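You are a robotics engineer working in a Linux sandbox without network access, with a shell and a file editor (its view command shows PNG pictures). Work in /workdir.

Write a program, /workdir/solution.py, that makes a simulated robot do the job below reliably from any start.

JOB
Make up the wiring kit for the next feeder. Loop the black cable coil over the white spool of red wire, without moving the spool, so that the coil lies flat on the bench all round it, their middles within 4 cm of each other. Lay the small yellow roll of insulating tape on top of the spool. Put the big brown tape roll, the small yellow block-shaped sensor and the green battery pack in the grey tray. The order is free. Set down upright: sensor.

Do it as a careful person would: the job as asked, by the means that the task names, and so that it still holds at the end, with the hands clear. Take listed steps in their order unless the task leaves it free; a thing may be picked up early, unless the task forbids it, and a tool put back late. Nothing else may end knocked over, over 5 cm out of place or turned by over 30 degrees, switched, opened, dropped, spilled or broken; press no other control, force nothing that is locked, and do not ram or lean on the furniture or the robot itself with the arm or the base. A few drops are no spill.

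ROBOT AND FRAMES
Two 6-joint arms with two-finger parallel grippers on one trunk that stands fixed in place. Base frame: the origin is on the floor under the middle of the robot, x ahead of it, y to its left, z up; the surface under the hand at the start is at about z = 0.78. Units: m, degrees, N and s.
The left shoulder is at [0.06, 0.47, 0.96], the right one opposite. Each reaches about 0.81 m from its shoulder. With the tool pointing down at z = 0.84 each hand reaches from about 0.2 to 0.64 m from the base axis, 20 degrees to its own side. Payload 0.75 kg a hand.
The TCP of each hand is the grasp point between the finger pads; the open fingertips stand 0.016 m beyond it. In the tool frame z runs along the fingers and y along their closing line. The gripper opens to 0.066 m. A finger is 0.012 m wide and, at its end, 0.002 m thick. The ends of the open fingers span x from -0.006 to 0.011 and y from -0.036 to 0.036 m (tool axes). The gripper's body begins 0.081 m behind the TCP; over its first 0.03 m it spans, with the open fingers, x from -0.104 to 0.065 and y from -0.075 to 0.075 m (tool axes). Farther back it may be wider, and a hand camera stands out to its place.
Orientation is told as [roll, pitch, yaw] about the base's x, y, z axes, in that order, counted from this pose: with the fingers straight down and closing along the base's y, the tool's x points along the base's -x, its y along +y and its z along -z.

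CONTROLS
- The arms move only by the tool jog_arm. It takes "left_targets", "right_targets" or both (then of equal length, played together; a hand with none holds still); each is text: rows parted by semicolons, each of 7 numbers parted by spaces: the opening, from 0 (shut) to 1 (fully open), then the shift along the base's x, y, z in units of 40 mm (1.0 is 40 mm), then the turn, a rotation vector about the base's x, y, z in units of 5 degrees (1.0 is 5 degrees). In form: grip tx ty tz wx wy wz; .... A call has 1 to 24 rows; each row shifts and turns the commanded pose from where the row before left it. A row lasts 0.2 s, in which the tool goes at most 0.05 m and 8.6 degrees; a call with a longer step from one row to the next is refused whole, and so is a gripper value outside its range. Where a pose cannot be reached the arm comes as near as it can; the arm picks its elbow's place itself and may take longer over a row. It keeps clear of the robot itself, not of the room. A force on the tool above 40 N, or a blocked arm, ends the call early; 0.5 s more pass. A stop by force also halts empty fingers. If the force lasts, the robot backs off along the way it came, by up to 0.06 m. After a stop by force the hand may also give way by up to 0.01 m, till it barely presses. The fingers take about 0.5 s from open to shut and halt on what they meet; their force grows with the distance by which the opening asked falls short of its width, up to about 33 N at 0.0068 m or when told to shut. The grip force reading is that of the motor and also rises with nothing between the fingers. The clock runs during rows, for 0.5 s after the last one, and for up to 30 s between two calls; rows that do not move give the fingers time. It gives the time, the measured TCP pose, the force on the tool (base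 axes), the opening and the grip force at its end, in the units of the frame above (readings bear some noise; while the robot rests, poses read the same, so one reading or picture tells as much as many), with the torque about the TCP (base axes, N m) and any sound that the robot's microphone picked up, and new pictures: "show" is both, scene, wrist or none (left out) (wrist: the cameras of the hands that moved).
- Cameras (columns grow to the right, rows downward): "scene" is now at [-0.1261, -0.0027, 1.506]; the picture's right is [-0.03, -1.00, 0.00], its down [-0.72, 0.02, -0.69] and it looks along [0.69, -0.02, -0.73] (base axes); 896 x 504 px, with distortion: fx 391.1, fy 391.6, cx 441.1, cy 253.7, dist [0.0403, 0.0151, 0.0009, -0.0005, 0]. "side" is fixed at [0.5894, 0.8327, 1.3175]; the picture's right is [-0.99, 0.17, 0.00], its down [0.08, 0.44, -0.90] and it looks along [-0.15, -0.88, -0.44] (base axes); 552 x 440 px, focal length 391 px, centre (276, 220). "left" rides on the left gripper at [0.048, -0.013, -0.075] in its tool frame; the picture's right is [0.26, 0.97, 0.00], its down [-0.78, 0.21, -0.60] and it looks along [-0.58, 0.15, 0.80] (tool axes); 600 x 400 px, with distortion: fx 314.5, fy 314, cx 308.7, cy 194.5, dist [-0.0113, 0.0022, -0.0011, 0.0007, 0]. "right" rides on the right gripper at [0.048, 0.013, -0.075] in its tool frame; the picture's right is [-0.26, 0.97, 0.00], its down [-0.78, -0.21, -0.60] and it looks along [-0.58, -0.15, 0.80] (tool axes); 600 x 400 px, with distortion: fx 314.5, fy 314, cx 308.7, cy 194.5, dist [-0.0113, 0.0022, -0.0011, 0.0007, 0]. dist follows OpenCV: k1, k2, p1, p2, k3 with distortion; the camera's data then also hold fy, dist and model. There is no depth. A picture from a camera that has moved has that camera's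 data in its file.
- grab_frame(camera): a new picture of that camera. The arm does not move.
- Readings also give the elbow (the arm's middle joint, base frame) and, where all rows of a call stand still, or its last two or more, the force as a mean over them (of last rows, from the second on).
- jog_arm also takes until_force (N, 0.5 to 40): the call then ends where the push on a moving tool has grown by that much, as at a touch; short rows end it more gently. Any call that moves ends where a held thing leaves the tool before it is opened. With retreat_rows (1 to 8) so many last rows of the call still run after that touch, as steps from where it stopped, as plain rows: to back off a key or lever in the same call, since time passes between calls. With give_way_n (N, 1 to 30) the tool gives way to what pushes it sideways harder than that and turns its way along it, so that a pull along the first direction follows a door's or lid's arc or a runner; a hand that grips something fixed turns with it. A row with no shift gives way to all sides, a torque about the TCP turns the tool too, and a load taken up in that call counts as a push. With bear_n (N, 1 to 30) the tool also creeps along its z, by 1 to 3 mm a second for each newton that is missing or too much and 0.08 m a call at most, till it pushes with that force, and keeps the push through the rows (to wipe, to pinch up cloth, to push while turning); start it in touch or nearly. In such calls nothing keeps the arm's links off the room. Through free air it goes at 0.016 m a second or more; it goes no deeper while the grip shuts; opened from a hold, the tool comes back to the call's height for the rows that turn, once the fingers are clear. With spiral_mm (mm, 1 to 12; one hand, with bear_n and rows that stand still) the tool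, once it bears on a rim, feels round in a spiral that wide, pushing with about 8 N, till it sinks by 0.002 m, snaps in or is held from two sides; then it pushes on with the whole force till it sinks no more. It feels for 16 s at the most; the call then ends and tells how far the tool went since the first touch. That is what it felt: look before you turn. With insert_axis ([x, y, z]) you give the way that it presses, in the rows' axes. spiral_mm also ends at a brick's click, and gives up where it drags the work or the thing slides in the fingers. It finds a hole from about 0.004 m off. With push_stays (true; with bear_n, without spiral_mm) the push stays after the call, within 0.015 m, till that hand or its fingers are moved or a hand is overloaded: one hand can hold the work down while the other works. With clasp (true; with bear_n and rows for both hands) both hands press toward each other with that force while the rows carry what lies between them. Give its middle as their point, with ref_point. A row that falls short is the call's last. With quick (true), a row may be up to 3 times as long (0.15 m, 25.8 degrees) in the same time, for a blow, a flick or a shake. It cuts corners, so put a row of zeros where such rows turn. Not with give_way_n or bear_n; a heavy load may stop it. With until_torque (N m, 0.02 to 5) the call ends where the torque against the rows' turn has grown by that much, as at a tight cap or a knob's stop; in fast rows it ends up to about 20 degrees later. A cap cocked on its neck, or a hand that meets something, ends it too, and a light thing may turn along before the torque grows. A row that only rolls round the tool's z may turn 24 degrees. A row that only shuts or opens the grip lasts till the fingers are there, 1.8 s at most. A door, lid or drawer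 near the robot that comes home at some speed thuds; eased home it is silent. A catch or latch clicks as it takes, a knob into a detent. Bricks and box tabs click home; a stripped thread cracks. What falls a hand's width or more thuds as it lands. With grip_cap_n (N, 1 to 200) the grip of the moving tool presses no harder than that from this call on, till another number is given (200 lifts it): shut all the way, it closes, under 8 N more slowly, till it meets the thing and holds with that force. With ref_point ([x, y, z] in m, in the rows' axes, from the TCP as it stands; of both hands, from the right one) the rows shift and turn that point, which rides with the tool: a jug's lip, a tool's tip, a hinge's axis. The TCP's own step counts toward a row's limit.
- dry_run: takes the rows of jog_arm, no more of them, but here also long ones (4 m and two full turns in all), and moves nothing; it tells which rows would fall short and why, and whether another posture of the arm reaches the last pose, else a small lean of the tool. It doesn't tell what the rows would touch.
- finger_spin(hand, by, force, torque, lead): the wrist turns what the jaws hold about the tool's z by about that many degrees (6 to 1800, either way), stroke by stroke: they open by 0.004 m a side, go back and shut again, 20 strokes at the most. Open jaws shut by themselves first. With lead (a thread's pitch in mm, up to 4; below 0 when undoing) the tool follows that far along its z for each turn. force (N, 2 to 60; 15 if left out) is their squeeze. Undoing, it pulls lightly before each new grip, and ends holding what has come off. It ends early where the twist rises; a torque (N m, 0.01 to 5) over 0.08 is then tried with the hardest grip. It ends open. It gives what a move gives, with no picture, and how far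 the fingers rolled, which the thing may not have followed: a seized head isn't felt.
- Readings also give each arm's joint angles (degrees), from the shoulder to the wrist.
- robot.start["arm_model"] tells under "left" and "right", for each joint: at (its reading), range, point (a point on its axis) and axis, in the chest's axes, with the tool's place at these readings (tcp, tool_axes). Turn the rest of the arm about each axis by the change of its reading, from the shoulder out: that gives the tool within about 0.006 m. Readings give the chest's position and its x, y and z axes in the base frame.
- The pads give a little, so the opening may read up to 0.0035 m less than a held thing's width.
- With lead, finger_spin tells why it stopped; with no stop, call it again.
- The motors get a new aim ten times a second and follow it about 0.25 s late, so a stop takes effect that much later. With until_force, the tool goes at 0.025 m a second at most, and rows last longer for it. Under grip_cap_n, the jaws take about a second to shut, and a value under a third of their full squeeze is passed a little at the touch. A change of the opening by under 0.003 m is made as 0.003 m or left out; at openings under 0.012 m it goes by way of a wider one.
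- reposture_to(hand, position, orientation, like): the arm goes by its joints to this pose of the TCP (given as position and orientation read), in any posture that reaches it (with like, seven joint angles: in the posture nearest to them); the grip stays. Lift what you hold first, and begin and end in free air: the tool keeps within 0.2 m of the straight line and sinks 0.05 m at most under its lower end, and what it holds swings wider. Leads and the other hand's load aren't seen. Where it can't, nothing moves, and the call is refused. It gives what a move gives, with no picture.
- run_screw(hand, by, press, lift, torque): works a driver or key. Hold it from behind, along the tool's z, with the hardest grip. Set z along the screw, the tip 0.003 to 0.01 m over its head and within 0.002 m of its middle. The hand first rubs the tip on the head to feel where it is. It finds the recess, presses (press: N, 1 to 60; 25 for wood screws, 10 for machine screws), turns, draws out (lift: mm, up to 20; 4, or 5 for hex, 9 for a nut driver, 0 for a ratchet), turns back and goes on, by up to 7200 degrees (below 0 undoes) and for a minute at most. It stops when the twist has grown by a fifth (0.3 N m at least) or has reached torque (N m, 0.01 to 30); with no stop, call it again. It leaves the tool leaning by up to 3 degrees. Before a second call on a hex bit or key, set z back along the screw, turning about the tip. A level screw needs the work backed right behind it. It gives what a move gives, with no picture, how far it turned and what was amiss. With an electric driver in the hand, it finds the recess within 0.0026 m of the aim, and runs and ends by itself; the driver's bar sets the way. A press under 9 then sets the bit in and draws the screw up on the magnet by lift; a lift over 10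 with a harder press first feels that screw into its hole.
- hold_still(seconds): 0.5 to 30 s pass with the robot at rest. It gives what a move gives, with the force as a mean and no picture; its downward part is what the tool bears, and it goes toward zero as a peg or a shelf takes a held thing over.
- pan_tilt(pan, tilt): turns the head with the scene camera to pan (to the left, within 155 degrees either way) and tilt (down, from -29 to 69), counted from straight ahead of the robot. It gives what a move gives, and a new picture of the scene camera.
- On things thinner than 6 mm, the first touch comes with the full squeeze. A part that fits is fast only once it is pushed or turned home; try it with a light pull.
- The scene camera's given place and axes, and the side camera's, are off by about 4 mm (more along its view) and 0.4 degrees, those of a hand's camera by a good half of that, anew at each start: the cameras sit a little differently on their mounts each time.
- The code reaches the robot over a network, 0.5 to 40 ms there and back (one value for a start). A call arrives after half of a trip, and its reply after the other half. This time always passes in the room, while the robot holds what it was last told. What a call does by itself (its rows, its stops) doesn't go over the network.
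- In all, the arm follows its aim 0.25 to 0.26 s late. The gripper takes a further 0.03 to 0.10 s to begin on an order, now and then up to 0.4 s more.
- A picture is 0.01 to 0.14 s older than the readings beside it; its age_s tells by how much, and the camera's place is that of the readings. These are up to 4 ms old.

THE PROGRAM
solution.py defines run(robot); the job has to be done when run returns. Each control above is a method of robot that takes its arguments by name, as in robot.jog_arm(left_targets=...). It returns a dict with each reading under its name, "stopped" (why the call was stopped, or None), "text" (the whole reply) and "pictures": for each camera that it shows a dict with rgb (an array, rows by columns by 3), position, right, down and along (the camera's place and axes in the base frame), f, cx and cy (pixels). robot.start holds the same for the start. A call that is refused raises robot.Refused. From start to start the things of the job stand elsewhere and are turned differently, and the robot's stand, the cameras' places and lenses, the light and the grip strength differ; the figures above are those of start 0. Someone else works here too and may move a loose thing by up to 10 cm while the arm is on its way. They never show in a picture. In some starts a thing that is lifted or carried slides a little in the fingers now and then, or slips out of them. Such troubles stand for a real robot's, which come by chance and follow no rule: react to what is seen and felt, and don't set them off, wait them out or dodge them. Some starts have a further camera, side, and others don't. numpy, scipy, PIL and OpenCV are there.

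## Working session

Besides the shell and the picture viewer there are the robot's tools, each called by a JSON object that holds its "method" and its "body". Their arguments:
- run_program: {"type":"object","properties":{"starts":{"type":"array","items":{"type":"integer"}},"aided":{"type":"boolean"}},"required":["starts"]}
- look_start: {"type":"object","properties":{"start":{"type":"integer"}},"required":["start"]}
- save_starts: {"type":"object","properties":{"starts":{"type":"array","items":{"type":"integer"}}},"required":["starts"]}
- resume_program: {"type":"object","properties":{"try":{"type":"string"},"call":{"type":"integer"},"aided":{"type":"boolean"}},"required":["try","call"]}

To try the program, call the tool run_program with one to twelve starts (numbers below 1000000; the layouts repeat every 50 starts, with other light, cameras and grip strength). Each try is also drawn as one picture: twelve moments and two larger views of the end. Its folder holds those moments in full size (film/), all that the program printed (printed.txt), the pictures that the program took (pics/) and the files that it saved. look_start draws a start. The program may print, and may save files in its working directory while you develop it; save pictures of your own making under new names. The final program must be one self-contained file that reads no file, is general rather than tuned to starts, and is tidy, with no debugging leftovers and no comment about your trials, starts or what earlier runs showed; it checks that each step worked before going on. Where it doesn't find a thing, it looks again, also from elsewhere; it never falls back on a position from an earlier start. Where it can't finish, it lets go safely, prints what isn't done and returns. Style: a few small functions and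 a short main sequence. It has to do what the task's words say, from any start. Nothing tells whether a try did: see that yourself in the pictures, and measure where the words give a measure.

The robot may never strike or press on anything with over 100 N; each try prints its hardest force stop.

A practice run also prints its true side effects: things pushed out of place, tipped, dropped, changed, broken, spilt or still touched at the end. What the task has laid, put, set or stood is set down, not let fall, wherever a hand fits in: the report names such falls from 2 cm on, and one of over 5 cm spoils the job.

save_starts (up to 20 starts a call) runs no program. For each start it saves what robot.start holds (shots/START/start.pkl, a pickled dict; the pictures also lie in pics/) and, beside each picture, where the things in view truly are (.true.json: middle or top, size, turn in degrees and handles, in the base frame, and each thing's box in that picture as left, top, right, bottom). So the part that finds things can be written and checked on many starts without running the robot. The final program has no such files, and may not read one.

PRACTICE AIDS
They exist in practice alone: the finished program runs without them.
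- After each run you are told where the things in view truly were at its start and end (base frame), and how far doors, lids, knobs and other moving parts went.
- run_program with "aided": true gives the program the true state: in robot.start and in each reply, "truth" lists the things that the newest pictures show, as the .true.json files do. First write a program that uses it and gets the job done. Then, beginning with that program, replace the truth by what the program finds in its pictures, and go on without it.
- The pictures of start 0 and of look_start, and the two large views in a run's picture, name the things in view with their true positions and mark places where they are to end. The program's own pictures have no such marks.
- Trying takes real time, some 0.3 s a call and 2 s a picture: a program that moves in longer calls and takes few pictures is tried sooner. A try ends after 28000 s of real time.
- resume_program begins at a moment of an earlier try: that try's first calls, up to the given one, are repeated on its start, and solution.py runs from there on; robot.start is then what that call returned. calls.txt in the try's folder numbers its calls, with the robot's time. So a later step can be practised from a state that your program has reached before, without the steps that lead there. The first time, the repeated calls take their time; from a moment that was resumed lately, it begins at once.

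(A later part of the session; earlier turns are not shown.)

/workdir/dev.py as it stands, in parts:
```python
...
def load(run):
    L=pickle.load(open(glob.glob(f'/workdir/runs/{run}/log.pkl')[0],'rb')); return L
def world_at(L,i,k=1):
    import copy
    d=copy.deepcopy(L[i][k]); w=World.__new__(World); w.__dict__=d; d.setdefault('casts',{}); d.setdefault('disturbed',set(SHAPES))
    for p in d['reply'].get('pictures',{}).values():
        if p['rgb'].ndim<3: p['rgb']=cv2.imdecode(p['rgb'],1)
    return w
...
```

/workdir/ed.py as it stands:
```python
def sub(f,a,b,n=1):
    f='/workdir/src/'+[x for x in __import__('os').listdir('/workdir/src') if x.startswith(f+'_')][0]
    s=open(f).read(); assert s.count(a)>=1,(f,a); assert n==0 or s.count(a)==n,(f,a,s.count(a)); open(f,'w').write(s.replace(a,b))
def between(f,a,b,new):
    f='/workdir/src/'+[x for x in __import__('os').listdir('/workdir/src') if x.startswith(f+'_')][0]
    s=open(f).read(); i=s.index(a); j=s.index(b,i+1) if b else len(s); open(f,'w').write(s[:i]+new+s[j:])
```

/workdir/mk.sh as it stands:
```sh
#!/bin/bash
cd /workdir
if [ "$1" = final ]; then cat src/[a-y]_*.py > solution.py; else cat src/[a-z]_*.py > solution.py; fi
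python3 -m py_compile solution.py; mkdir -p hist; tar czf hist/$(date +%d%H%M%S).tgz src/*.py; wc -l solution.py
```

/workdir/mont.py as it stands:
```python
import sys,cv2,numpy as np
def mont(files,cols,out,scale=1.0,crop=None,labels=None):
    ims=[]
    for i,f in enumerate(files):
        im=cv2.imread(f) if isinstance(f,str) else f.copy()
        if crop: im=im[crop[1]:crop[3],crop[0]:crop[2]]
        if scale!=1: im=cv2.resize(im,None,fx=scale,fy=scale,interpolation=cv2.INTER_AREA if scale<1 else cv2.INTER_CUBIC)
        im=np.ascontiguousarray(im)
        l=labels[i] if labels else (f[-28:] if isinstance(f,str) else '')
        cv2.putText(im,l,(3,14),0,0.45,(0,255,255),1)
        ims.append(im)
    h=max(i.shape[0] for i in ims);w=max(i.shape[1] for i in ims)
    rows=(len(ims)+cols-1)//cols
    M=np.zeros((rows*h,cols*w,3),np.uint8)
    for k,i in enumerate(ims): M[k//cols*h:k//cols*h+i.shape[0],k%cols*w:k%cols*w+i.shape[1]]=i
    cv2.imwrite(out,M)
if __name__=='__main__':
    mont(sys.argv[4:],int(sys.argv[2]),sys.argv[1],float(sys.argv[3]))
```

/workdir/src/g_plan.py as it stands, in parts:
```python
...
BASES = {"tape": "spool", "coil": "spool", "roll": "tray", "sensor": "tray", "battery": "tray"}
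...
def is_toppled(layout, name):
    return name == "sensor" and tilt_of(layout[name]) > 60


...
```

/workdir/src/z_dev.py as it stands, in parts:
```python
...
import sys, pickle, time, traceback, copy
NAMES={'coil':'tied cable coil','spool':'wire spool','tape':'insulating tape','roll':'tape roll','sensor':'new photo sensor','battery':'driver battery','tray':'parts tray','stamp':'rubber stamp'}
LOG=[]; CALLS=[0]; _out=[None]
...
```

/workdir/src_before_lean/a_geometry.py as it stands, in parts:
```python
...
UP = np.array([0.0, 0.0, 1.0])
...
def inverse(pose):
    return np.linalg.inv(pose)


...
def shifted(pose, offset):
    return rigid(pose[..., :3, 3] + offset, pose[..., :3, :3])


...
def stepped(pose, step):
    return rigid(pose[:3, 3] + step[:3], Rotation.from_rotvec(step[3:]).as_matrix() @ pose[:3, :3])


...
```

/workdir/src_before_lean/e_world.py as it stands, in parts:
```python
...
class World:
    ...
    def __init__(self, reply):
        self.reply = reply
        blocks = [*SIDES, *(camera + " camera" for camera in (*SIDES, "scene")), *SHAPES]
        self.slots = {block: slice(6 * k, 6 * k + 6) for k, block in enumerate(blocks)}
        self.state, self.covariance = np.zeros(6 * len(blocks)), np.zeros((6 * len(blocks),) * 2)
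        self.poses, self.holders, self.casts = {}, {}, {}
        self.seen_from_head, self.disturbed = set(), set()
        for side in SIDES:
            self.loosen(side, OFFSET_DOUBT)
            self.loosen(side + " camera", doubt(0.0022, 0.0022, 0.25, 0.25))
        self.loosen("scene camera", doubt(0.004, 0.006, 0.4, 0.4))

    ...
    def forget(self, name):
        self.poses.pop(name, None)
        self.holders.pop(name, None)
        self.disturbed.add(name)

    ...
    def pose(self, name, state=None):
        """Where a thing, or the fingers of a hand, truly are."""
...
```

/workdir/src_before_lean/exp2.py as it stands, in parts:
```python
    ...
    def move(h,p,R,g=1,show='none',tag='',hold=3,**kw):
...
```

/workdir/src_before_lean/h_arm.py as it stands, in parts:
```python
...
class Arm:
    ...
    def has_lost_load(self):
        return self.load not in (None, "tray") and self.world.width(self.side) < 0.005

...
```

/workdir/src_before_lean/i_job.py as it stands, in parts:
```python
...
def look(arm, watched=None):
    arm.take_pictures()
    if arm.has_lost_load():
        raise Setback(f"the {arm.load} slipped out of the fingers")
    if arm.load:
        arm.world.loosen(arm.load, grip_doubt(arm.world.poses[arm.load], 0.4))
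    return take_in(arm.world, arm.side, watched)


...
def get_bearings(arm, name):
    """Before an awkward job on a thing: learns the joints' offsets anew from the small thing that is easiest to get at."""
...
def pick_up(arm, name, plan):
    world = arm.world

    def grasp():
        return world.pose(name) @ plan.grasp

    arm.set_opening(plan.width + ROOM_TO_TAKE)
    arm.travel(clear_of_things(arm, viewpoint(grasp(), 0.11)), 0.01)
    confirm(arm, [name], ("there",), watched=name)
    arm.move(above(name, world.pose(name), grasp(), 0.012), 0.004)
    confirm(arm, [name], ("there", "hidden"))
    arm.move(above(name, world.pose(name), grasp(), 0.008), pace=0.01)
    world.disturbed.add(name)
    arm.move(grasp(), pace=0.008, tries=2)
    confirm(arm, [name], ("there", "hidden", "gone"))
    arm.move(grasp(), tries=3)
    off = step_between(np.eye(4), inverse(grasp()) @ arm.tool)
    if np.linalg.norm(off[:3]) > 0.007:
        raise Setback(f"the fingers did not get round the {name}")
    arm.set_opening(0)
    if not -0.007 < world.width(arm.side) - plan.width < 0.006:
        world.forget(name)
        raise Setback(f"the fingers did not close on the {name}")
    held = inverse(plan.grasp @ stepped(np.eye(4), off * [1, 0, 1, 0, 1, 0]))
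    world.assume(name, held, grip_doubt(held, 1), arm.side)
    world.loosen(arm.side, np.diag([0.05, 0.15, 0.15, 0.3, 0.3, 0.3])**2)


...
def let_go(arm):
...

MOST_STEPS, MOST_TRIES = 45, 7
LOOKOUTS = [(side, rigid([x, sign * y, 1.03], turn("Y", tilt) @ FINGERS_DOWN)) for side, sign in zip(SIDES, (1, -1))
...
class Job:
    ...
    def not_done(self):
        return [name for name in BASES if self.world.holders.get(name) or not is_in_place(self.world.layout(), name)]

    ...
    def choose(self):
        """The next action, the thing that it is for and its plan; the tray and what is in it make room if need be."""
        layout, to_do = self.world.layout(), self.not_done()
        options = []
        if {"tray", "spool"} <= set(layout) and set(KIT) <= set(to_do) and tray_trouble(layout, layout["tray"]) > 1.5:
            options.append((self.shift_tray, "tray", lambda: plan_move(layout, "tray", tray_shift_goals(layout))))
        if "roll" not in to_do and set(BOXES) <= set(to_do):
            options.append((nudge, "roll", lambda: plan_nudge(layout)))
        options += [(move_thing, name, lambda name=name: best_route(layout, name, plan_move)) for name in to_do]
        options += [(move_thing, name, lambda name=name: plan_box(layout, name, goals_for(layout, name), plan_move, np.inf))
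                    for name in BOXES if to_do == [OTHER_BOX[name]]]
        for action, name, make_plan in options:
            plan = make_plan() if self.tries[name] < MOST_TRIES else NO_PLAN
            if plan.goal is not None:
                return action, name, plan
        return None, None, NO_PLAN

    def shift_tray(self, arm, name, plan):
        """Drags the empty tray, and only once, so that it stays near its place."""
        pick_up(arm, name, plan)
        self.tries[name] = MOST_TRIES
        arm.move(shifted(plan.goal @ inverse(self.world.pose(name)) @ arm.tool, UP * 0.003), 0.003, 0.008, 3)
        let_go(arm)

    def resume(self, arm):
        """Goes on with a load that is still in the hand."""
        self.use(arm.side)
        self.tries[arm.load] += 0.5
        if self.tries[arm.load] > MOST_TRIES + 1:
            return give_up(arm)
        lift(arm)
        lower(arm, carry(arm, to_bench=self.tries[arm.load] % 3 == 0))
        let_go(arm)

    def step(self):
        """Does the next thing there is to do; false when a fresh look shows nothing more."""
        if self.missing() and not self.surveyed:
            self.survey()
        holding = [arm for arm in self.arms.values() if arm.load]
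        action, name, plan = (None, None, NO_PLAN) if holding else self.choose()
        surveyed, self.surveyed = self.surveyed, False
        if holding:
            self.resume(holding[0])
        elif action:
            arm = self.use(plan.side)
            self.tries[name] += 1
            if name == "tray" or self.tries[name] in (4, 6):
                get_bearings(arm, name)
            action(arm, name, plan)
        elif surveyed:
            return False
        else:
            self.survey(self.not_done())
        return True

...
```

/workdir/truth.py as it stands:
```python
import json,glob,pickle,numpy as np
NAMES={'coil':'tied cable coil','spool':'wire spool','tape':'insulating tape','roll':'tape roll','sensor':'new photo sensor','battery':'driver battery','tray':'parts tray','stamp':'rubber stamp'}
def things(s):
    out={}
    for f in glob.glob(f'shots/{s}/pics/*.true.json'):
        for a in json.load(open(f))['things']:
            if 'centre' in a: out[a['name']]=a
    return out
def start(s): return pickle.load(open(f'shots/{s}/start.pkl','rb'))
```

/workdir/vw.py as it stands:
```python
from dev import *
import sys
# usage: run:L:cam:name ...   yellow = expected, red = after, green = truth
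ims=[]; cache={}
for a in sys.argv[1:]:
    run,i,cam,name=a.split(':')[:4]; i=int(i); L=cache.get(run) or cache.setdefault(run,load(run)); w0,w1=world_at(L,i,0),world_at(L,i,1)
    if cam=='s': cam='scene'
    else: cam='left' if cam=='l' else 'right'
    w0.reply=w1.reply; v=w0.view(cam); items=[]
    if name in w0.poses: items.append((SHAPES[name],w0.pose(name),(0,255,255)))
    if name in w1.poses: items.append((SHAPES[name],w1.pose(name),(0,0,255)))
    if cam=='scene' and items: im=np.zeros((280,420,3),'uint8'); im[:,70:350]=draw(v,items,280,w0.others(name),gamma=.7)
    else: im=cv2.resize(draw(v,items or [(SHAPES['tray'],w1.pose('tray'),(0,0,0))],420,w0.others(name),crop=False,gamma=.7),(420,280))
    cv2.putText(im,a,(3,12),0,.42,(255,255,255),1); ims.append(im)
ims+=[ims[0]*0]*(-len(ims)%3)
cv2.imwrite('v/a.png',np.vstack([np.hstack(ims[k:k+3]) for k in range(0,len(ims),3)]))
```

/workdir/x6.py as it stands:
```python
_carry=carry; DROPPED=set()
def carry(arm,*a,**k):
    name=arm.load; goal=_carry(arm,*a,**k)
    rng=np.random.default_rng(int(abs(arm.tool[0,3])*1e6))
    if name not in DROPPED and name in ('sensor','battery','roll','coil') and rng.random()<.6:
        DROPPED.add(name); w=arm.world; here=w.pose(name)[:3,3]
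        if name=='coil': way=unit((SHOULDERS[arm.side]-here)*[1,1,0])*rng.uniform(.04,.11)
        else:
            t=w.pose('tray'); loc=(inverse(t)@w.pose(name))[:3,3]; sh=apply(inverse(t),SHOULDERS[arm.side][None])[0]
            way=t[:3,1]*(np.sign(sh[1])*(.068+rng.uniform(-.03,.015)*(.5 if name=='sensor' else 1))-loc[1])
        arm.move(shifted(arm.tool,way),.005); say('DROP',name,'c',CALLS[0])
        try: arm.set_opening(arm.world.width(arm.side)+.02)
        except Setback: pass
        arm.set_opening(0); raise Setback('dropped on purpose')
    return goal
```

```bash
cd /workdir; python3 sm.py 033 | sed -E 's/ down\[[^]]*\]//g; s/ w0\.[0-9]*//g; s/ L[0-9]+:[a-z]{4}@[lr]:found0\.[0-3][^ ]*( tilt [^ ]*)?//g; s/ L[0-9]+:coil@s\*:moved[^)]*\)//g; s/<dropped on purpose>//g; s/!! [0-9]+ None \[.heard: thud.\]//g; s/^[^<]*<DROP/.. <DROP/' | cut -c1-1700 | fold -w 250; python3 - <<'E'
import cv2,numpy as np
ims=[]
for s in (88,89,102,106):
    im=cv2.imread(f'/workdir/runs/033_start{s}/film.png'); print(im.shape)
E
ls runs/033_start88/film | head -20
```

```text
.. <DROP coil c 55>  L14:coil@s:found0.73/0.9e(2,-4,-2) L14:tape@s:moved0.65/1.0e(0,-3,1) | tape r2.6 t-0 | roll l1.1 t20 <DROP roll c 114>  L28:roll@s:found0.40/1.0e(3,-2,-6 tilt 22/16) L28:roll@l:found0.60/0.6e(-1,-4,0 tilt 16/16) | roll l1.4 t28 L
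32:roll@l*:moved0.62/0.5e(1,-5,0 tilt 12/12) | sensor l1.8 t-22 | battery l1.3 t15 | None none | None none <The kit is made up.> <cpu 227 calls 234 looks 54>
.. <DROP coil c 56>  L15:coil@s:found0.69/0.9e(0,0,-2) L15:tape@s:moved0.66/1.0e(-3,-1,1) | tape r2.7 t-0 | roll l3.5 t35 <DROP roll c 110>  L29:roll@s:found0.72/0.9e(-2,0,1) | NUDGE l2.7 t35 | sensor l2.3 t-23 <DROP sensor c 146>  L37:sens@s:found0.
67/1.0e(-3,-2,0,0d tilt 90/90) | sensor l3.3 t44 L41:sens@l*:moved0.68/0.7e(-4,-2,-1,0d tilt 91/89) | battery l3.1 t30 | None none | None none <The kit is made up.> <cpu 206 calls 235 looks 56>
.. <DROP battery c 238>  L55:batt@s:found0.67/1.0e(3,1,0,1d) | battery r1.6 t22 | None none | None none <The kit is made up.> <cpu 205 calls 291 looks 65>
.. <DROP coil c 67>  L15:coil@s:found0.72/1.0e(0,5,-5 tilt 24/26) | coil r1.9 t-0 sag17 | roll l1.6 t28 L25:roll@s:moved0.80/0.8e(-3,4,0) <the roll (moved)> | roll l1.7 t28 L29:roll@l*:moved0.77/0.2e(2,4,3 tilt 7/3) | sensor l0.6 t15 | battery l1.9 t
30 <DROP battery c 208>  L47:batt@s:found0.30/1.0 L47:batt@l:found0.99/0.1 L47:batt@l:found0.41/1.0e(-6,4,0,-4d tilt 90/93) L47:batt@l:found0.42/1.0e(-2,4,0,0d tilt 90/93) | battery l2.5 t30 | None none | None none <The kit is made up.> <cpu 294 call
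s 276 looks 57>
.. <DROP sensor c 158>  L37:sens@s:found0.52/0.8e(-1,-2,8,2d tilt 0/90) | battery l2.0 t30 L39:batt@l:gone0.34/0.2e(-7,59,0,0d) <the battery (gone)> L40:batt@s:found0.61/1.0e(8,1,0,-2d) | battery l1.9 t30 <DROP battery c 198>  L46:batt@s:found0.43/0.
8e(4,0,3,-7d tilt 33/24) L46:batt@l:found1.11/0.1e(4,0,3,-7d tilt 33/24) L46:batt@l:found0.42/0.3e(4,0,3,-7d tilt 33/24) L46:batt@l:found0.47/0.8e(5,-2,-1,-2d tilt 27/24) L46:batt@r:found0.46/0.2e(5,-2,-1,-2d tilt 27/24) | battery l4.2 t30 L53:sens@l
:moved0.36/0.5e(0,-7,9,-0d tilt 0/90) L54:sens@l:moved0.74/1.0e(6,-2,1,-0d tilt 90/90) | None none L55:sens@s:found0.52/0.8e(0,-1,8,-3d tilt 0/90) L55:sens@l:found0.65/1.0e(6,-2,1,-0d tilt 90/90) | None none <Not done: the sensor is not upright in th
e tray> <cpu 443 calls 285 looks 56>
.. <DROP roll c 103>  L23:roll@s:found0.70/1.0e(2,-2,-4 tilt 27/27) | roll l1.9 t35 {c119 miss 2.3 -2.2 6.3} L26:roll@l:gone0.09/0.5e(-6,2,-11 tilt 27/46) L27:roll@l*:moved0.40/0.3e(4,-8,-6 tilt 32/26) L28:roll@l*:moved0.60/0.6e(0,-4,-1 tilt 13/12) |
 NUDGE l0.8 t28 | sensor l0.5 t15 | battery l1.7 t30 L45:stam@l:moved0.54/0.5e(-2,-11,-5,26d) <DROP battery c 229>  L49:batt@s:found0.52/1.0e(-3,-3,0,10d tilt 90/94) | battery l0.8 t22 | None none | None none <The kit is made up.> <cpu 203 calls 279 
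looks 59>
(1000, 1280, 3)
(1000, 1280, 3)
(1000, 1280, 3)
(1000, 1280, 3)
00_0s.png
01_81s.png
02_167s.png
03_270s.png
04_346s.png
05_435s.png
06_588s.png
07_638s.png
08_717s.png
09_747s.png
10_812s.png
11_883s.png
```

```bash
cd /workdir; export OMP_NUM_THREADS=1; cat > o9.py <<'E'
from dev import *
import sys
for run in sys.argv[1:]:
    L=load(run); p0=None; last=None; out=[]
    for i in range(len(L)):
        a=[t for t in L[i][1]['reply'].get('truth',[]) if t['name']=='parts tray' and 'centre' in t]
        w=world_at([(dict(L[i][1],reply={}),)],0,0)
        if 'tray' not in w.poses or w.holders['tray']: continue
        p=w.pose('tray')[:2,3]; p0=p if p0 is None else p0
        d=((p-p0)*1000).round().astype(int).tolist()
        if last is None or np.abs(np.subtract(d,last)).max()>2: out.append(f'L{i}:{d}'); last=d
    print(run,*out)
E
python3 o9.py 033_start88 033_start103 032_start129; grep -E "PLAN tray" runs/033_start88/out.txt; grep -E "^  L(0|1|2|3|4|5) " runs/033_start88/out.txt | grep -oE "^  L[0-9]+|tray@[^ ]*" | tr '\n' ' '; echo; grep -E "^  L(37|38|39|40|41|42|43|44|45|46) |PLAN sensor" runs/033_start102/out.txt | grep -oE "^  L[0-9]+|PLAN.*|WAYUP|sens@[^ ]*( tilt [^ ]*)?" | tr '\n' ' '; python3 vw.py 033_start102:38:l:sensor 033_start102:39:l:sensor 033_start102:40:l:sensor 033_start102:41:l:sensor 033_start102:45:l:sensor 033_start102:46:l:sensor
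```

```text
033_start88 L0:[0, 0] L2:[7, -2] L5:[-26, 31]
033_start103 L0:[0, 0] L1:[-1, -3] L2:[3, -2] L4:[6, -2] L5:[-26, -31]
032_start129 L0:[0, 0] L1:[3, -2] L2:[7, -4] L5:[9, 38] L30:[6, 35]
PLAN tray left cost 3.5 tilt 20 w 0.005 q [-36.  34.  62. -16.  47.  45.] goal [0.59  0.061 0.78 ]
  L0 tray@s:found0.62/1.0   L1 tray@s:0.70/0.7   L2 tray@s:0.64/0.8 tray@l:0.70/0.9e(5,0,0,-1d)   L3 tray@s:0.68/0.5 tray@l:0.66/0.9e(6,0,0,-1d)   L4 tray@s:0.67/0.5 tray@l:0.61/0.9e(7,-1,0,-1d)   L5 tray@s:0.66/0.8 tray@l:0.64/1.1e(6,-1,0,-0d) 
PLAN sensor left cost 2.3 tilt -23 w 0.040 q [-34.  28.  49.  21.  56. 120.] goal [0.6   0.19  0.784]   L37 sens@s:found0.67/1.0e(-3,-2,0,0d tilt 90/90) PLAN sensor left cost 3.3 tilt 44 w 0.040 q [-32.  30.  62. -53.  57. 103.] goal [0.465 0.06  0.784]   L38 sens@l:0.65/1.0e(-3,-3,0,0d tilt 90/90) WAYUP sens@l:0.65/1.0e(-3,-3,0,0d tilt 90/90)   L39 sens@l:0.71/1.0e(-4,-3,0,0d tilt 90/90) WAYUP sens@l:0.71/1.0e(-4,-3,0,0d tilt 90/90)   L40 sens@l:0.61/1.0e(-4,-3,0,0d tilt 90/90) WAYUP sens@l:0.61/1.0e(-4,-3,0,0d tilt 90/90)   L41 sens@l*:moved0.68/0.7e(-4,-2,-1,0d tilt 91/89)   L42 sens@l*:0.74/0.7e(-4,-5,1,-0d tilt 17/163)   L43 sens@l*:0.75/0.7e(0,-5,4,0d tilt 4/176)   L44 sens@l*:0.68/0.7e(1,-4,4,1d tilt 4/175)   L45 sens@l*:0.42/0.7e(1,-4,4,1d tilt 3/175)   L46 sens@s:0.57/1.0 sens@l:0.64/0.8e(0,-3,2,2d tilt 0/180) 
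```

View /workdir/v/a.png

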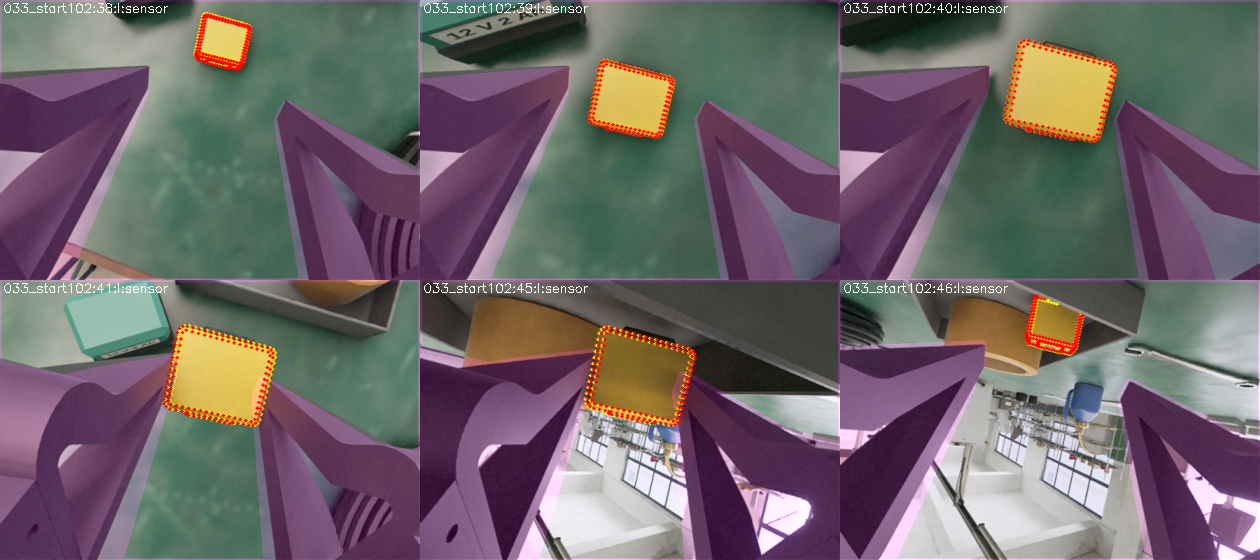

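```bash
cd /workdir; export OMP_NUM_THREADS=1; cat > e1.py <<'E'
from ed import *
sub('e','self.seen_from_head, self.disturbed = set(), set()','self.seen_from_head, self.disturbed, self.fallen = set(), set(), set()')
sub('i','''    held = inverse(plan.grasp @ stepped(np.eye(4), off * [1, 0, 1, 0, 1, 0]))
''','''    world.fallen = world.fallen | {name} if is_toppled(world.layout(), name) else world.fallen - {name}
    held = inverse(plan.grasp @ stepped(np.eye(4), off * [1, 0, 1, 0, 1, 0]))
''')
sub('i','''    if arm.has_lost_load():
        arm.world.forget(arm.load)
''','''    if arm.has_lost_load():
        arm.world.fallen.add(arm.load)
        arm.world.forget(arm.load)
''')
sub('i','''        """The next action, the thing that it is for and its plan; the tray and what is in it make room if need be."""
        layout, to_do = self.world.layout(), self.not_done()
''','''        """The next action, the thing that it is for and its plan.

        The tray and what is in it make room if need be. A thing that fell is set down anew even if it fell into its place.
        """
        layout, to_do = self.world.layout(), [name for name in BASES if name in self.not_done() or name in self.world.fallen]
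''')
between('i','    def shift_tray(','    def resume(','''    def shift_tray(self, arm, name, plan):
        """Drags the empty tray, and only once, so that it stays near its place."""
        shift = inverse(self.world.pose(name)) @ plan.goal
        get_bearings(arm, name)
        pick_up(arm, name, plan)
        self.tries[name], tray = MOST_TRIES, self.world.pose(name)
        arm.move(shifted(tray @ shift @ inverse(tray) @ arm.tool, UP * 0.003), 0.003, 0.008, 3)
        let_go(arm)

''')
sub('i','''if name == "tray" or self.tries[name] in (4, 6):''','''if name != "tray" and self.tries[name] in (4, 7):''')
sub('i','MOST_STEPS, MOST_TRIES = 45, 7','MOST_STEPS, MOST_TRIES = 50, 9')
E
python3 e1.py; sed -i "s/d.setdefault('casts',{});/d.setdefault('casts',{}); d.setdefault('fallen',set());/" dev.py; sed -n '/^class Job/,/    def resume/p' src/i_job.py | sed -n '40,80p'
```

```text
        self.surveyed = True

    def use(self, side):
        """One arm, with the other out of its way."""
        self.arms["left" if side == "right" else "right"].park()
        return self.arms[side]

    def choose(self):
        """The next action, the thing that it is for and its plan.

        The tray and what is in it make room if need be. A thing that fell is set down anew even if it fell into its place.
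        """
        layout, to_do = self.world.layout(), [name for name in BASES if name in self.not_done() or name in self.world.fallen]
        options = []
        if {"tray", "spool"} <= set(layout) and set(KIT) <= set(to_do) and tray_trouble(layout, layout["tray"]) > 1.5:
            options.append((self.shift_tray, "tray", lambda: plan_move(layout, "tray", tray_shift_goals(layout))))
        if "roll" not in to_do and set(BOXES) <= set(to_do):
            options.append((nudge, "roll", lambda: plan_nudge(layout)))
        options += [(move_thing, name, lambda name=name: best_route(layout, name, plan_move)) for name in to_do]
        options += [(move_thing, name, lambda name=name: plan_box(layout, name, goals_for(layout, name), plan_move, np.inf))
                    for name in BOXES if to_do == [OTHER_BOX[name]]]
        for action, name, make_plan in options:
            plan = make_plan() if self.tries[name] < MOST_TRIES else NO_PLAN
            if plan.goal is not None:
                return action, name, plan
        return None, None, NO_PLAN

    def shift_tray(self, arm, name, plan):
        """Drags the empty tray, and only once, so that it stays near its place."""
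        shift = inverse(self.world.pose(name)) @ plan.goal
        get_bearings(arm, name)
        pick_up(arm, name, plan)
        self.tries[name], tray = MOST_TRIES, self.world.pose(name)
        arm.move(shifted(tray @ shift @ inverse(tray) @ arm.tool, UP * 0.003), 0.003, 0.008, 3)
        let_go(arm)

    def resume(self, arm):
```

```bash
cd /workdir; ./mk.sh; cat x6.py >> solution.py; python3 -m py_compile solution.py; cat > s2.sh <<'E'
python3 sm.py $1 | sed -E 's/ down\[[^]]*\]//g; s/ w0\.[0-9]*//g; s/ L[0-9]+:[a-z]{4}@[lr]:found[^ ]*( tilt [^ ]*)?//g; s/ L[0-9]+:[a-z]{4}@.\*:moved[^)]*\)//g; s/<dropped on purpose>//g; s/!! [0-9]+ None \[.heard: thud.\]//g; s/^(== [^ ]*) [^<]*<DROP/\1 .. <DROP/; s/\| None none \| None none <The kit is made up.>/OK/; s/ calls.*//' | cut -c1-${2:-1500} | fold -w 250
E
chmod +x s2.sh
```

```text
1855 solution.py
```

{"method": "run_program", "body": {"starts": [88,102,107,108,109,110], "aided": true}}

```text
start 88: the program ran to its end; ended at 1132 s after 392 calls; force stops 7, the hardest at 47 N; side effects: new sensor tipped; new sensor was dropped, not set down; battery was dropped, not set down; new photo sensor was let fall 7 cm into its place; driver battery was let fall 5 cm into its place; picture: runs/034_start88/film.png
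truly, at the start (base frame, m): tied cable coil middle [0.502, -0.337, 0.805], turned -88.0 degrees; assembly bench near end top [0.6, -0.2, 0.78], turned 180.0 degrees; insulating tape middle [0.31, -0.165, 0.789], turned 122.0 degrees; wire spool middle [0.433, -0.092, 0.812], turned 180.0 degrees; tape roll middle [0.347, 0.134, 0.804], turned -108.0 degrees; parts tray top [0.617, 0.029, 0.784], turned -65.0 degrees; new photo sensor middle [0.235, 0.192, 0.797], turned 122.0 degrees; driver battery middle [0.441, 0.341, 0.804], turned -130.0 degrees; parts tray middle [0.617, 0.029, 0.795], turned -65.0 degrees
truly, at the end (base frame, m): tied cable coil middle [0.438, -0.093, 0.805], turned -141.0 degrees; assembly bench near end top [0.6, -0.2, 0.78], turned 180.0 degrees; insulating tape middle [0.436, -0.09, 0.853], turned 121.0 degrees; wire spool middle [0.433, -0.092, 0.812], turned 180.0 degrees; tape roll middle [0.607, 0.017, 0.807], turned -122.0 degrees; parts tray top [0.591, 0.058, 0.784], turned -71.0 degrees; new photo sensor middle [0.606, 0.094, 0.793], turned 158.0 degrees; driver battery middle [0.474, 0.069, 0.802], turned -79.0 degrees; test feeder plug middle [0.4, -0.6, 0.828], turned 180.0 degrees; rubber stamp middle [0.4, 0.45, 0.819], turned 180.0 degrees; ink pad middle [0.36, 0.62, 0.788], turned 180.0 degrees; test feeder outfeed shaft middle [0.454, -0.827, 0.896], turned to 0.0 degrees (shut 0.0, open 360.0); test feeder outfeed shaft middle [0.489, -0.827, 0.913], turned to 0.0 degrees (shut 0.0, open 360.0); test feeder outfeed shaft middle [0.525, -0.827, 0.931], turned to 0.0 degrees (shut 0.0, open 360.0); test feeder outfeed shaft middle [0.561, -0.827, 0.949], turned to 0.0 degrees (shut 0.0, open 360.0); test feeder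 gate middle [0.574, -0.827, 1.171], slid to 0.0037 (shut 0.0, open 0.008)
truly, parts that move: test feeder outfeed shaft turns from 0 (shut) to 360 (open) degrees: 0 at the start, 0 to 0 on the way, 0 at the end; test feeder gate slides from 0 (shut) to 8 (open) mm: 3.7 at the start, 3.7 to 3.7 on the way, 3.7 at the end; test feeder gate knob turns from 0 (shut) to 180 (open) degrees: 90 at the start, 90 to 90 on the way, 90 at the end; test feeder outfeed shaft turns from 0 (shut) to 360 (open) degrees: 0 at the start, 0 to 0 on the way, 0 at the end; test feeder outfeed shaft turns from 0 (shut) to 360 (open) degrees: 0 at the start, 0 to 0 on the way, 0 at the end; test feeder outfeed shaft turns from 0 (shut) to 360 (open) degrees: 0 at the start, 0 to 0 on the way, 0 at the end; test feeder outfeed shaft turns from 0 (shut) to 360 (open) degrees: 0 at the start, 0 to 0 on the way, 0 at the end; test feeder outfeed shaft turns from 0 (shut) to 360 (open) degrees: 0 at the start, 0 to 0 on the way, 0 at the end

start 102: the program ran to its end; ended at 892 s after 335 calls; force stops 0; side effects: none; picture: runs/034_start102/film.png
truly, at the start (base frame, m): tied cable coil middle [0.492, -0.366, 0.805], turned 83.0 degrees; assembly bench near end top [0.65, -0.2, 0.78], turned 180.0 degrees; insulating tape middle [0.354, -0.177, 0.789], turned -151.0 degrees; wire spool middle [0.468, -0.122, 0.812], turned 180.0 degrees; tape roll middle [0.338, 0.132, 0.804], turned 113.0 degrees; parts tray top [0.659, 0.155, 0.784], turned -73.0 degrees; new photo sensor middle [0.274, 0.351, 0.797], turned 126.0 degrees; driver battery middle [0.506, 0.244, 0.804], turned -43.0 degrees; rubber stamp middle [0.45, 0.45, 0.819], turned 180.0 degrees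; parts tray middle [0.659, 0.155, 0.795], turned -73.0 degrees
truly, at the end (base frame, m): tied cable coil middle [0.473, -0.125, 0.805], turned -85.0 degrees; assembly bench near end top [0.65, -0.2, 0.78], turned 180.0 degrees; insulating tape middle [0.469, -0.121, 0.853], turned -150.0 degrees; wire spool middle [0.468, -0.122, 0.812], turned 180.0 degrees; tape roll middle [0.645, 0.13, 0.807], turned 98.0 degrees; parts tray top [0.644, 0.164, 0.784], turned -83.0 degrees; new photo sensor middle [0.596, 0.213, 0.8], turned 96.0 degrees; driver battery middle [0.661, 0.214, 0.805], turned -38.0 degrees; test feeder plug middle [0.45, -0.6, 0.828], turned 180.0 degrees; ink pad middle [0.41, 0.62, 0.788], turned 180.0 degrees; rubber stamp middle [0.45, 0.45, 0.819], turned 180.0 degrees; test feeder outfeed shaft middle [0.504, -0.827, 0.896], turned to 0.0 degrees (shut 0.0, open 360.0); test feeder outfeed shaft middle [0.539, -0.827, 0.913], turned to 0.0 degrees (shut 0.0, open 360.0); test feeder outfeed shaft middle [0.575, -0.827, 0.931], turned to 0.0 degrees (shut 0.0, open 360.0); test feeder outfeed shaft middle [0.611, -0.827, 0.949], turned to 0.0 degrees (shut 0.0, open 360.0); test feeder gate knob middle [0.6, -0.858, 1.138], turned to 90.0 degrees (shut 0.0, open 180.0)
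truly, parts that move: test feeder outfeed shaft turns from 0 (shut) to 360 (open) degrees: 0 at the start, 0 to 0 on the way, 0 at the end; test feeder outfeed shaft turns from 0 (shut) to 360 (open) degrees: 0 at the start, 0 to 0 on the way, 0 at the end; test feeder outfeed shaft turns from 0 (shut) to 360 (open) degrees: 0 at the start, 0 to 0 on the way, 0 at the end; test feeder outfeed shaft turns from 0 (shut) to 360 (open) degrees: 0 at the start, 0 to 0 on the way, 0 at the end; test feeder gate knob turns from 0 (shut) to 180 (open) degrees: 90 at the start, 90 to 90 on the way, 90 at the end; test feeder gate slides from 0 (shut) to 8 (open) mm: 3.7 at the start, 3.7 to 3.7 on the way, 3.7 at the end; test feeder outfeed shaft turns from 0 (shut) to 360 (open) degrees: 0 at the start, 0 to 0 on the way, 0 at the end; test feeder outfeed shaft turns from 0 (shut) to 360 (open) degrees: 0 at the start, 0 to 0 on the way, 0 at the end

start 107: the program ran to its end; ended at 980 s after 417 calls; force stops 0; side effects: none; picture: runs/034_start107/film.png
truly, at the start (base frame, m): tied cable coil middle [0.546, -0.313, 0.805], turned 176.0 degrees; assembly bench near end top [0.65, -0.2, 0.78], turned 180.0 degrees; insulating tape middle [0.305, -0.167, 0.789], turned 176.0 degrees; wire spool middle [0.56, -0.071, 0.812], turned 180.0 degrees; tape roll middle [0.297, 0.011, 0.804], turned 128.0 degrees; parts tray top [0.627, 0.123, 0.784], turned 141.0 degrees; new photo sensor middle [0.364, 0.252, 0.797], turned 73.0 degrees; driver battery middle [0.453, 0.278, 0.804], turned 92.0 degrees; test feeder outfeed shaft middle [0.504, -0.827, 0.896], turned to 0.0 degrees (shut 0.0, open 360.0); test feeder plug middle [0.45,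 -0.6, 0.828], turned 180.0 degrees; test feeder outfeed shaft middle [0.539, -0.827, 0.913], turned to 0.0 degrees (shut 0.0, open 360.0); test feeder outfeed shaft middle [0.575, -0.827, 0.931], turned to 0.0 degrees (shut 0.0, open 360.0); test feeder gate knob middle [0.6, -0.858, 1.138], turned to 90.0 degrees (shut 0.0, open 180.0); test feeder outfeed shaft middle [0.611, -0.827, 0.949], turned to 0.0 degrees (shut 0.0, open 360.0); test feeder gate middle [0.624, -0.827, 1.171], slid to 0.0037 (shut 0.0, open 0.008); test feeder outfeed shaft middle [0.647, -0.827, 0.967], turned to 0.0 degrees (shut 0.0, open 360.0)
truly, at the end (base frame, m): tied cable coil middle [0.568, -0.069, 0.805], turned -170.0 degrees; assembly bench near end top [0.65, -0.2, 0.78], turned 180.0 degrees; insulating tape middle [0.56, -0.072, 0.853], turned 118.0 degrees; wire spool middle [0.56, -0.071, 0.812], turned 180.0 degrees; tape roll middle [0.651, 0.114, 0.807], turned -121.0 degrees; parts tray top [0.619, 0.143, 0.784], turned 141.0 degrees; new photo sensor middle [0.604, 0.208, 0.8], turned -24.0 degrees; driver battery middle [0.564, 0.157, 0.807], turned 141.0 degrees; test feeder plug middle [0.45, -0.6, 0.828], turned 180.0 degrees; ink pad middle [0.41, 0.62, 0.788], turned 180.0 degrees; rubber stamp middle [0.45, 0.45, 0.819], turned 180.0 degrees; test feeder outfeed shaft middle [0.504, -0.827, 0.896], turned to 0.0 degrees (shut 0.0, open 360.0); test feeder outfeed shaft middle [0.539, -0.827, 0.913], turned to 0.0 degrees (shut 0.0, open 360.0); test feeder outfeed shaft middle [0.575, -0.827, 0.931], turned to 0.0 degrees (shut 0.0, open 360.0); test feeder outfeed shaft middle [0.611, -0.827, 0.949], turned to 0.0 degrees (shut 0.0, open 360.0); test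 feeder gate knob middle [0.6, -0.858, 1.138], turned to 90.0 degrees (shut 0.0, open 180.0)
truly, parts that move: test feeder outfeed shaft turns from 0 (shut) to 360 (open) degrees: 0 at the start, 0 to 0 on the way, 0 at the end; test feeder outfeed shaft turns from 0 (shut) to 360 (open) degrees: 0 at the start, 0 to 0 on the way, 0 at the end; test feeder outfeed shaft turns from 0 (shut) to 360 (open) degrees: 0 at the start, 0 to 0 on the way, 0 at the end; test feeder gate knob turns from 0 (shut) to 180 (open) degrees: 90 at the start, 90 to 90 on the way, 90 at the end; test feeder outfeed shaft turns from 0 (shut) to 360 (open) degrees: 0 at the start, 0 to 0 on the way, 0 at the end; test feeder gate slides from 0 (shut) to 8 (open) mm: 3.7 at the start, 3.7 to 3.7 on the way, 3.7 at the end; test feeder outfeed shaft turns from 0 (shut) to 360 (open) degrees: 0 at the start, 0 to 0 on the way, 0 at the end; test feeder outfeed shaft turns from 0 (shut) to 360 (open) degrees: 0 at the start, 0 to 0 on the way, 0 at the end

start 108: the program ran to its end; ended at 806 s after 269 calls; force stops 0; side effects: new sensor tipped; battery was dropped, not set down; new photo sensor was let fall 4 cm into its place; driver battery was let fall 7 cm into its place; picture: runs/034_start108/film.png
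truly, at the start (base frame, m): tied cable coil middle [0.345, -0.358, 0.805], turned -9.0 degrees; assembly bench near end top [0.6, -0.2, 0.78], turned -180.0 degrees; insulating tape middle [0.257, -0.05, 0.789], turned 11.0 degrees; wire spool middle [0.542, -0.161, 0.812], turned -180.0 degrees; tape roll middle [0.368, 0.144, 0.804], turned -86.0 degrees; parts tray top [0.579, 0.138, 0.784], turned -1.0 degrees; new photo sensor middle [0.238, 0.185, 0.797], turned -63.0 degrees; driver battery middle [0.354, 0.323, 0.804], turned 162.0 degrees; parts tray middle [0.579, 0.138, 0.795], turned -1.0 degrees
truly, at the end (base frame, m): tied cable coil middle [0.546, -0.167, 0.805], turned -107.0 degrees; assembly bench near end top [0.6, -0.2, 0.78], turned -180.0 degrees; insulating tape middle [0.54, -0.161, 0.853], turned -18.0 degrees; wire spool middle [0.542, -0.161, 0.812], turned 180.0 degrees; tape roll middle [0.616, 0.139, 0.807], turned -61.0 degrees; parts tray top [0.579, 0.138, 0.784], turned -1.0 degrees; new photo sensor middle [0.516, 0.257, 0.79], turned -7.0 degrees; driver battery middle [0.527, 0.101, 0.805], turned -179.0 degrees; test feeder plug middle [0.4, -0.6, 0.828], turned -180.0 degrees; rubber stamp middle [0.4, 0.45, 0.819], turned -180.0 degrees; ink pad middle [0.36, 0.62, 0.788], turned -180.0 degrees; test feeder outfeed shaft middle [0.454, -0.827, 0.896], turned to 0.0 degrees (shut 0.0, open 360.0); test feeder outfeed shaft middle [0.489, -0.827, 0.913], turned to 0.0 degrees (shut 0.0, open 360.0); test feeder outfeed shaft middle [0.526, -0.827, 0.931], turned to 0.0 degrees (shut 0.0, open 360.0); test feeder outfeed shaft middle [0.561, -0.827, 0.949], turned to 0.0 degrees (shut 0.0, open 360.0); test feeder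 gate middle [0.574, -0.827, 1.171], slid to 0.0037 (shut 0.0, open 0.008)
truly, parts that move: test feeder outfeed shaft turns from 0 (shut) to 360 (open) degrees: 0 at the start, 0 to 0 on the way, 0 at the end; test feeder gate knob turns from 0 (shut) to 180 (open) degrees: 90 at the start, 90 to 90 on the way, 90 at the end; test feeder gate slides from 0 (shut) to 8 (open) mm: 3.7 at the start, 3.7 to 3.7 on the way, 3.7 at the end; test feeder outfeed shaft turns from 0 (shut) to 360 (open) degrees: 0 at the start, 0 to 0 on the way, 0 at the end; test feeder outfeed shaft turns from 0 (shut) to 360 (open) degrees: 0 at the start, 0 to 0 on the way, 0 at the end; test feeder outfeed shaft turns from 0 (shut) to 360 (open) degrees: 0 at the start, 0 to 0 on the way, 0 at the end; test feeder outfeed shaft turns from 0 (shut) to 360 (open) degrees: 0 at the start, 0 to 0 on the way, 0 at the end; test feeder outfeed shaft turns from 0 (shut) to 360 (open) degrees: 0 at the start, 0 to 0 on the way, 0 at the end

start 109: the program ran to its end; ended at 686 s after 278 calls; force stops 0; side effects: new sensor was dropped, not set down; new photo sensor was let fall 6 cm into its place; picture: runs/034_start109/film.png
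truly, at the start (base frame, m): tied cable coil middle [0.348, -0.386, 0.805], turned -88.0 degrees; assembly bench near end top [0.65, -0.2, 0.78], turned 180.0 degrees; insulating tape middle [0.434, -0.194, 0.789], turned -176.0 degrees; wire spool middle [0.375, -0.062, 0.812], turned 180.0 degrees; tape roll middle [0.299, 0.208, 0.804], turned 177.0 degrees; parts tray top [0.649, 0.127, 0.784], turned -92.0 degrees; new photo sensor middle [0.267, 0.307, 0.797], turned -144.0 degrees; driver battery middle [0.409, 0.319, 0.804], turned 154.0 degrees; rubber stamp middle [0.45, 0.45, 0.819], turned 180.0 degrees; parts tray middle [0.649, 0.127, 0.795], turned -92.0 degrees
truly, at the end (base frame, m): tied cable coil middle [0.379, -0.061, 0.805], turned 33.0 degrees; assembly bench near end top [0.65, -0.2, 0.78], turned 180.0 degrees; insulating tape middle [0.374, -0.061, 0.853], turned -160.0 degrees; wire spool middle [0.375, -0.062, 0.812], turned 180.0 degrees; tape roll middle [0.627, 0.097, 0.807], turned -177.0 degrees; parts tray top [0.633, 0.138, 0.784], turned -97.0 degrees; new photo sensor middle [0.594, 0.199, 0.8], turned 72.0 degrees; driver battery middle [0.638, 0.195, 0.818], turned 158.0 degrees; test feeder plug middle [0.45, -0.6, 0.828], turned 180.0 degrees; ink pad middle [0.41, 0.62, 0.788], turned 180.0 degrees; rubber stamp middle [0.45, 0.45, 0.819], turned 180.0 degrees; test feeder outfeed shaft middle [0.504, -0.827, 0.896], turned to 0.0 degrees (shut 0.0, open 360.0); test feeder outfeed shaft middle [0.539, -0.827, 0.913], turned to 0.0 degrees (shut 0.0, open 360.0); test feeder outfeed shaft middle [0.575, -0.827, 0.931], turned to 0.0 degrees (shut 0.0, open 360.0); test feeder outfeed shaft middle [0.611, -0.827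, 0.949], turned to 0.0 degrees (shut 0.0, open 360.0); test feeder gate knob middle [0.6, -0.858, 1.138], turned to 90.0 degrees (shut 0.0, open 180.0)
truly, parts that move: test feeder outfeed shaft turns from 0 (shut) to 360 (open) degrees: 0 at the start, 0 to 0 on the way, 0 at the end; test feeder outfeed shaft turns from 0 (shut) to 360 (open) degrees: 0 at the start, 0 to 0 on the way, 0 at the end; test feeder gate knob turns from 0 (shut) to 180 (open) degrees: 90 at the start, 90 to 90 on the way, 90 at the end; test feeder gate slides from 0 (shut) to 8 (open) mm: 3.7 at the start, 3.7 to 3.7 on the way, 3.7 at the end; test feeder outfeed shaft turns from 0 (shut) to 360 (open) degrees: 0 at the start, 0 to 0 on the way, 0 at the end; test feeder outfeed shaft turns from 0 (shut) to 360 (open) degrees: 0 at the start, 0 to 0 on the way, 0 at the end; test feeder outfeed shaft turns from 0 (shut) to 360 (open) degrees: 0 at the start, 0 to 0 on the way, 0 at the end

start 110: the program ran to its end; ended at 721 s after 184 calls; force stops 0; side effects: coil was dropped, not set down; tape roll was let fall 4 cm into its place; picture: runs/034_start110/film.png
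truly, at the start (base frame, m): tied cable coil middle [0.4, -0.42, 0.805], turned 180.0 degrees; assembly bench near end top [0.6, -0.25, 0.78], turned 180.0 degrees; insulating tape middle [0.368, -0.238, 0.789], turned 25.0 degrees; wire spool middle [0.495, -0.209, 0.812], turned 180.0 degrees; tape roll middle [0.381, 0.056, 0.804], turned 86.0 degrees; parts tray top [0.577, 0.023, 0.784], turned -132.0 degrees; new photo sensor middle [0.277, 0.169, 0.797], turned -128.0 degrees; driver battery middle [0.3, 0.296, 0.804], turned 50.0 degrees; parts tray middle [0.577, 0.023, 0.795], turned -132.0 degrees; rubber stamp middle [0.4, 0.4, 0.819], turned 180.0 degrees
truly, at the end (base frame, m): tied cable coil middle [0.42, -0.255, 0.848], turned -116.0 degrees; assembly bench near end top [0.6, -0.25, 0.78], turned 180.0 degrees; insulating tape middle [0.507, -0.203, 0.854], turned -3.0 degrees; wire spool middle [0.495, -0.209, 0.812], turned 180.0 degrees; tape roll middle [0.583, 0.067, 0.821], turned 108.0 degrees; parts tray top [0.577, 0.023, 0.784], turned -132.0 degrees; new photo sensor middle [0.295, 0.181, 0.797], turned -150.0 degrees; driver battery middle [0.3, 0.296, 0.804], turned 50.0 degrees; test feeder plug middle [0.4, -0.65, 0.828], turned 180.0 degrees; ink pad middle [0.36, 0.57, 0.788], turned 180.0 degrees; rubber stamp middle [0.4, 0.4, 0.819], turned 180.0 degrees; test feeder outfeed shaft middle [0.454, -0.877, 0.896], turned to 0.0 degrees (shut 0.0, open 360.0); test feeder outfeed shaft middle [0.489, -0.877, 0.913], turned to 0.0 degrees (shut 0.0, open 360.0); test feeder outfeed shaft middle [0.525, -0.877, 0.931], turned to 0.0 degrees (shut 0.0, open 360.0); test record pad middle [0.62, 0.59, 0.783], turned 180.0 degrees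; test feeder outfeed shaft middle [0.561, -0.877, 0.949], turned to 0.0 degrees (shut 0.0, open 360.0)
truly, parts that move: test feeder outfeed shaft turns from 0 (shut) to 360 (open) degrees: 0 at the start, 0 to 0 on the way, 0 at the end; test feeder gate slides from 0 (shut) to 8 (open) mm: 3.7 at the start, 3.7 to 3.7 on the way, 3.7 at the end; test feeder outfeed shaft turns from 0 (shut) to 360 (open) degrees: 0 at the start, 0 to 0 on the way, 0 at the end; test feeder outfeed shaft turns from 0 (shut) to 360 (open) degrees: 0 at the start, 0 to 0 on the way, 0 at the end; test feeder outfeed shaft turns from 0 (shut) to 360 (open) degrees: 0 at the start, 0 to 0 on the way, 0 at the end; test feeder outfeed shaft turns from 0 (shut) to 360 (open) degrees: 0 at the start, 0 to 0 on the way, 0 at the end; test feeder gate knob turns from 0 (shut) to 180 (open) degrees: 90 at the start, 90 to 90 on the way, 90 at the end
```

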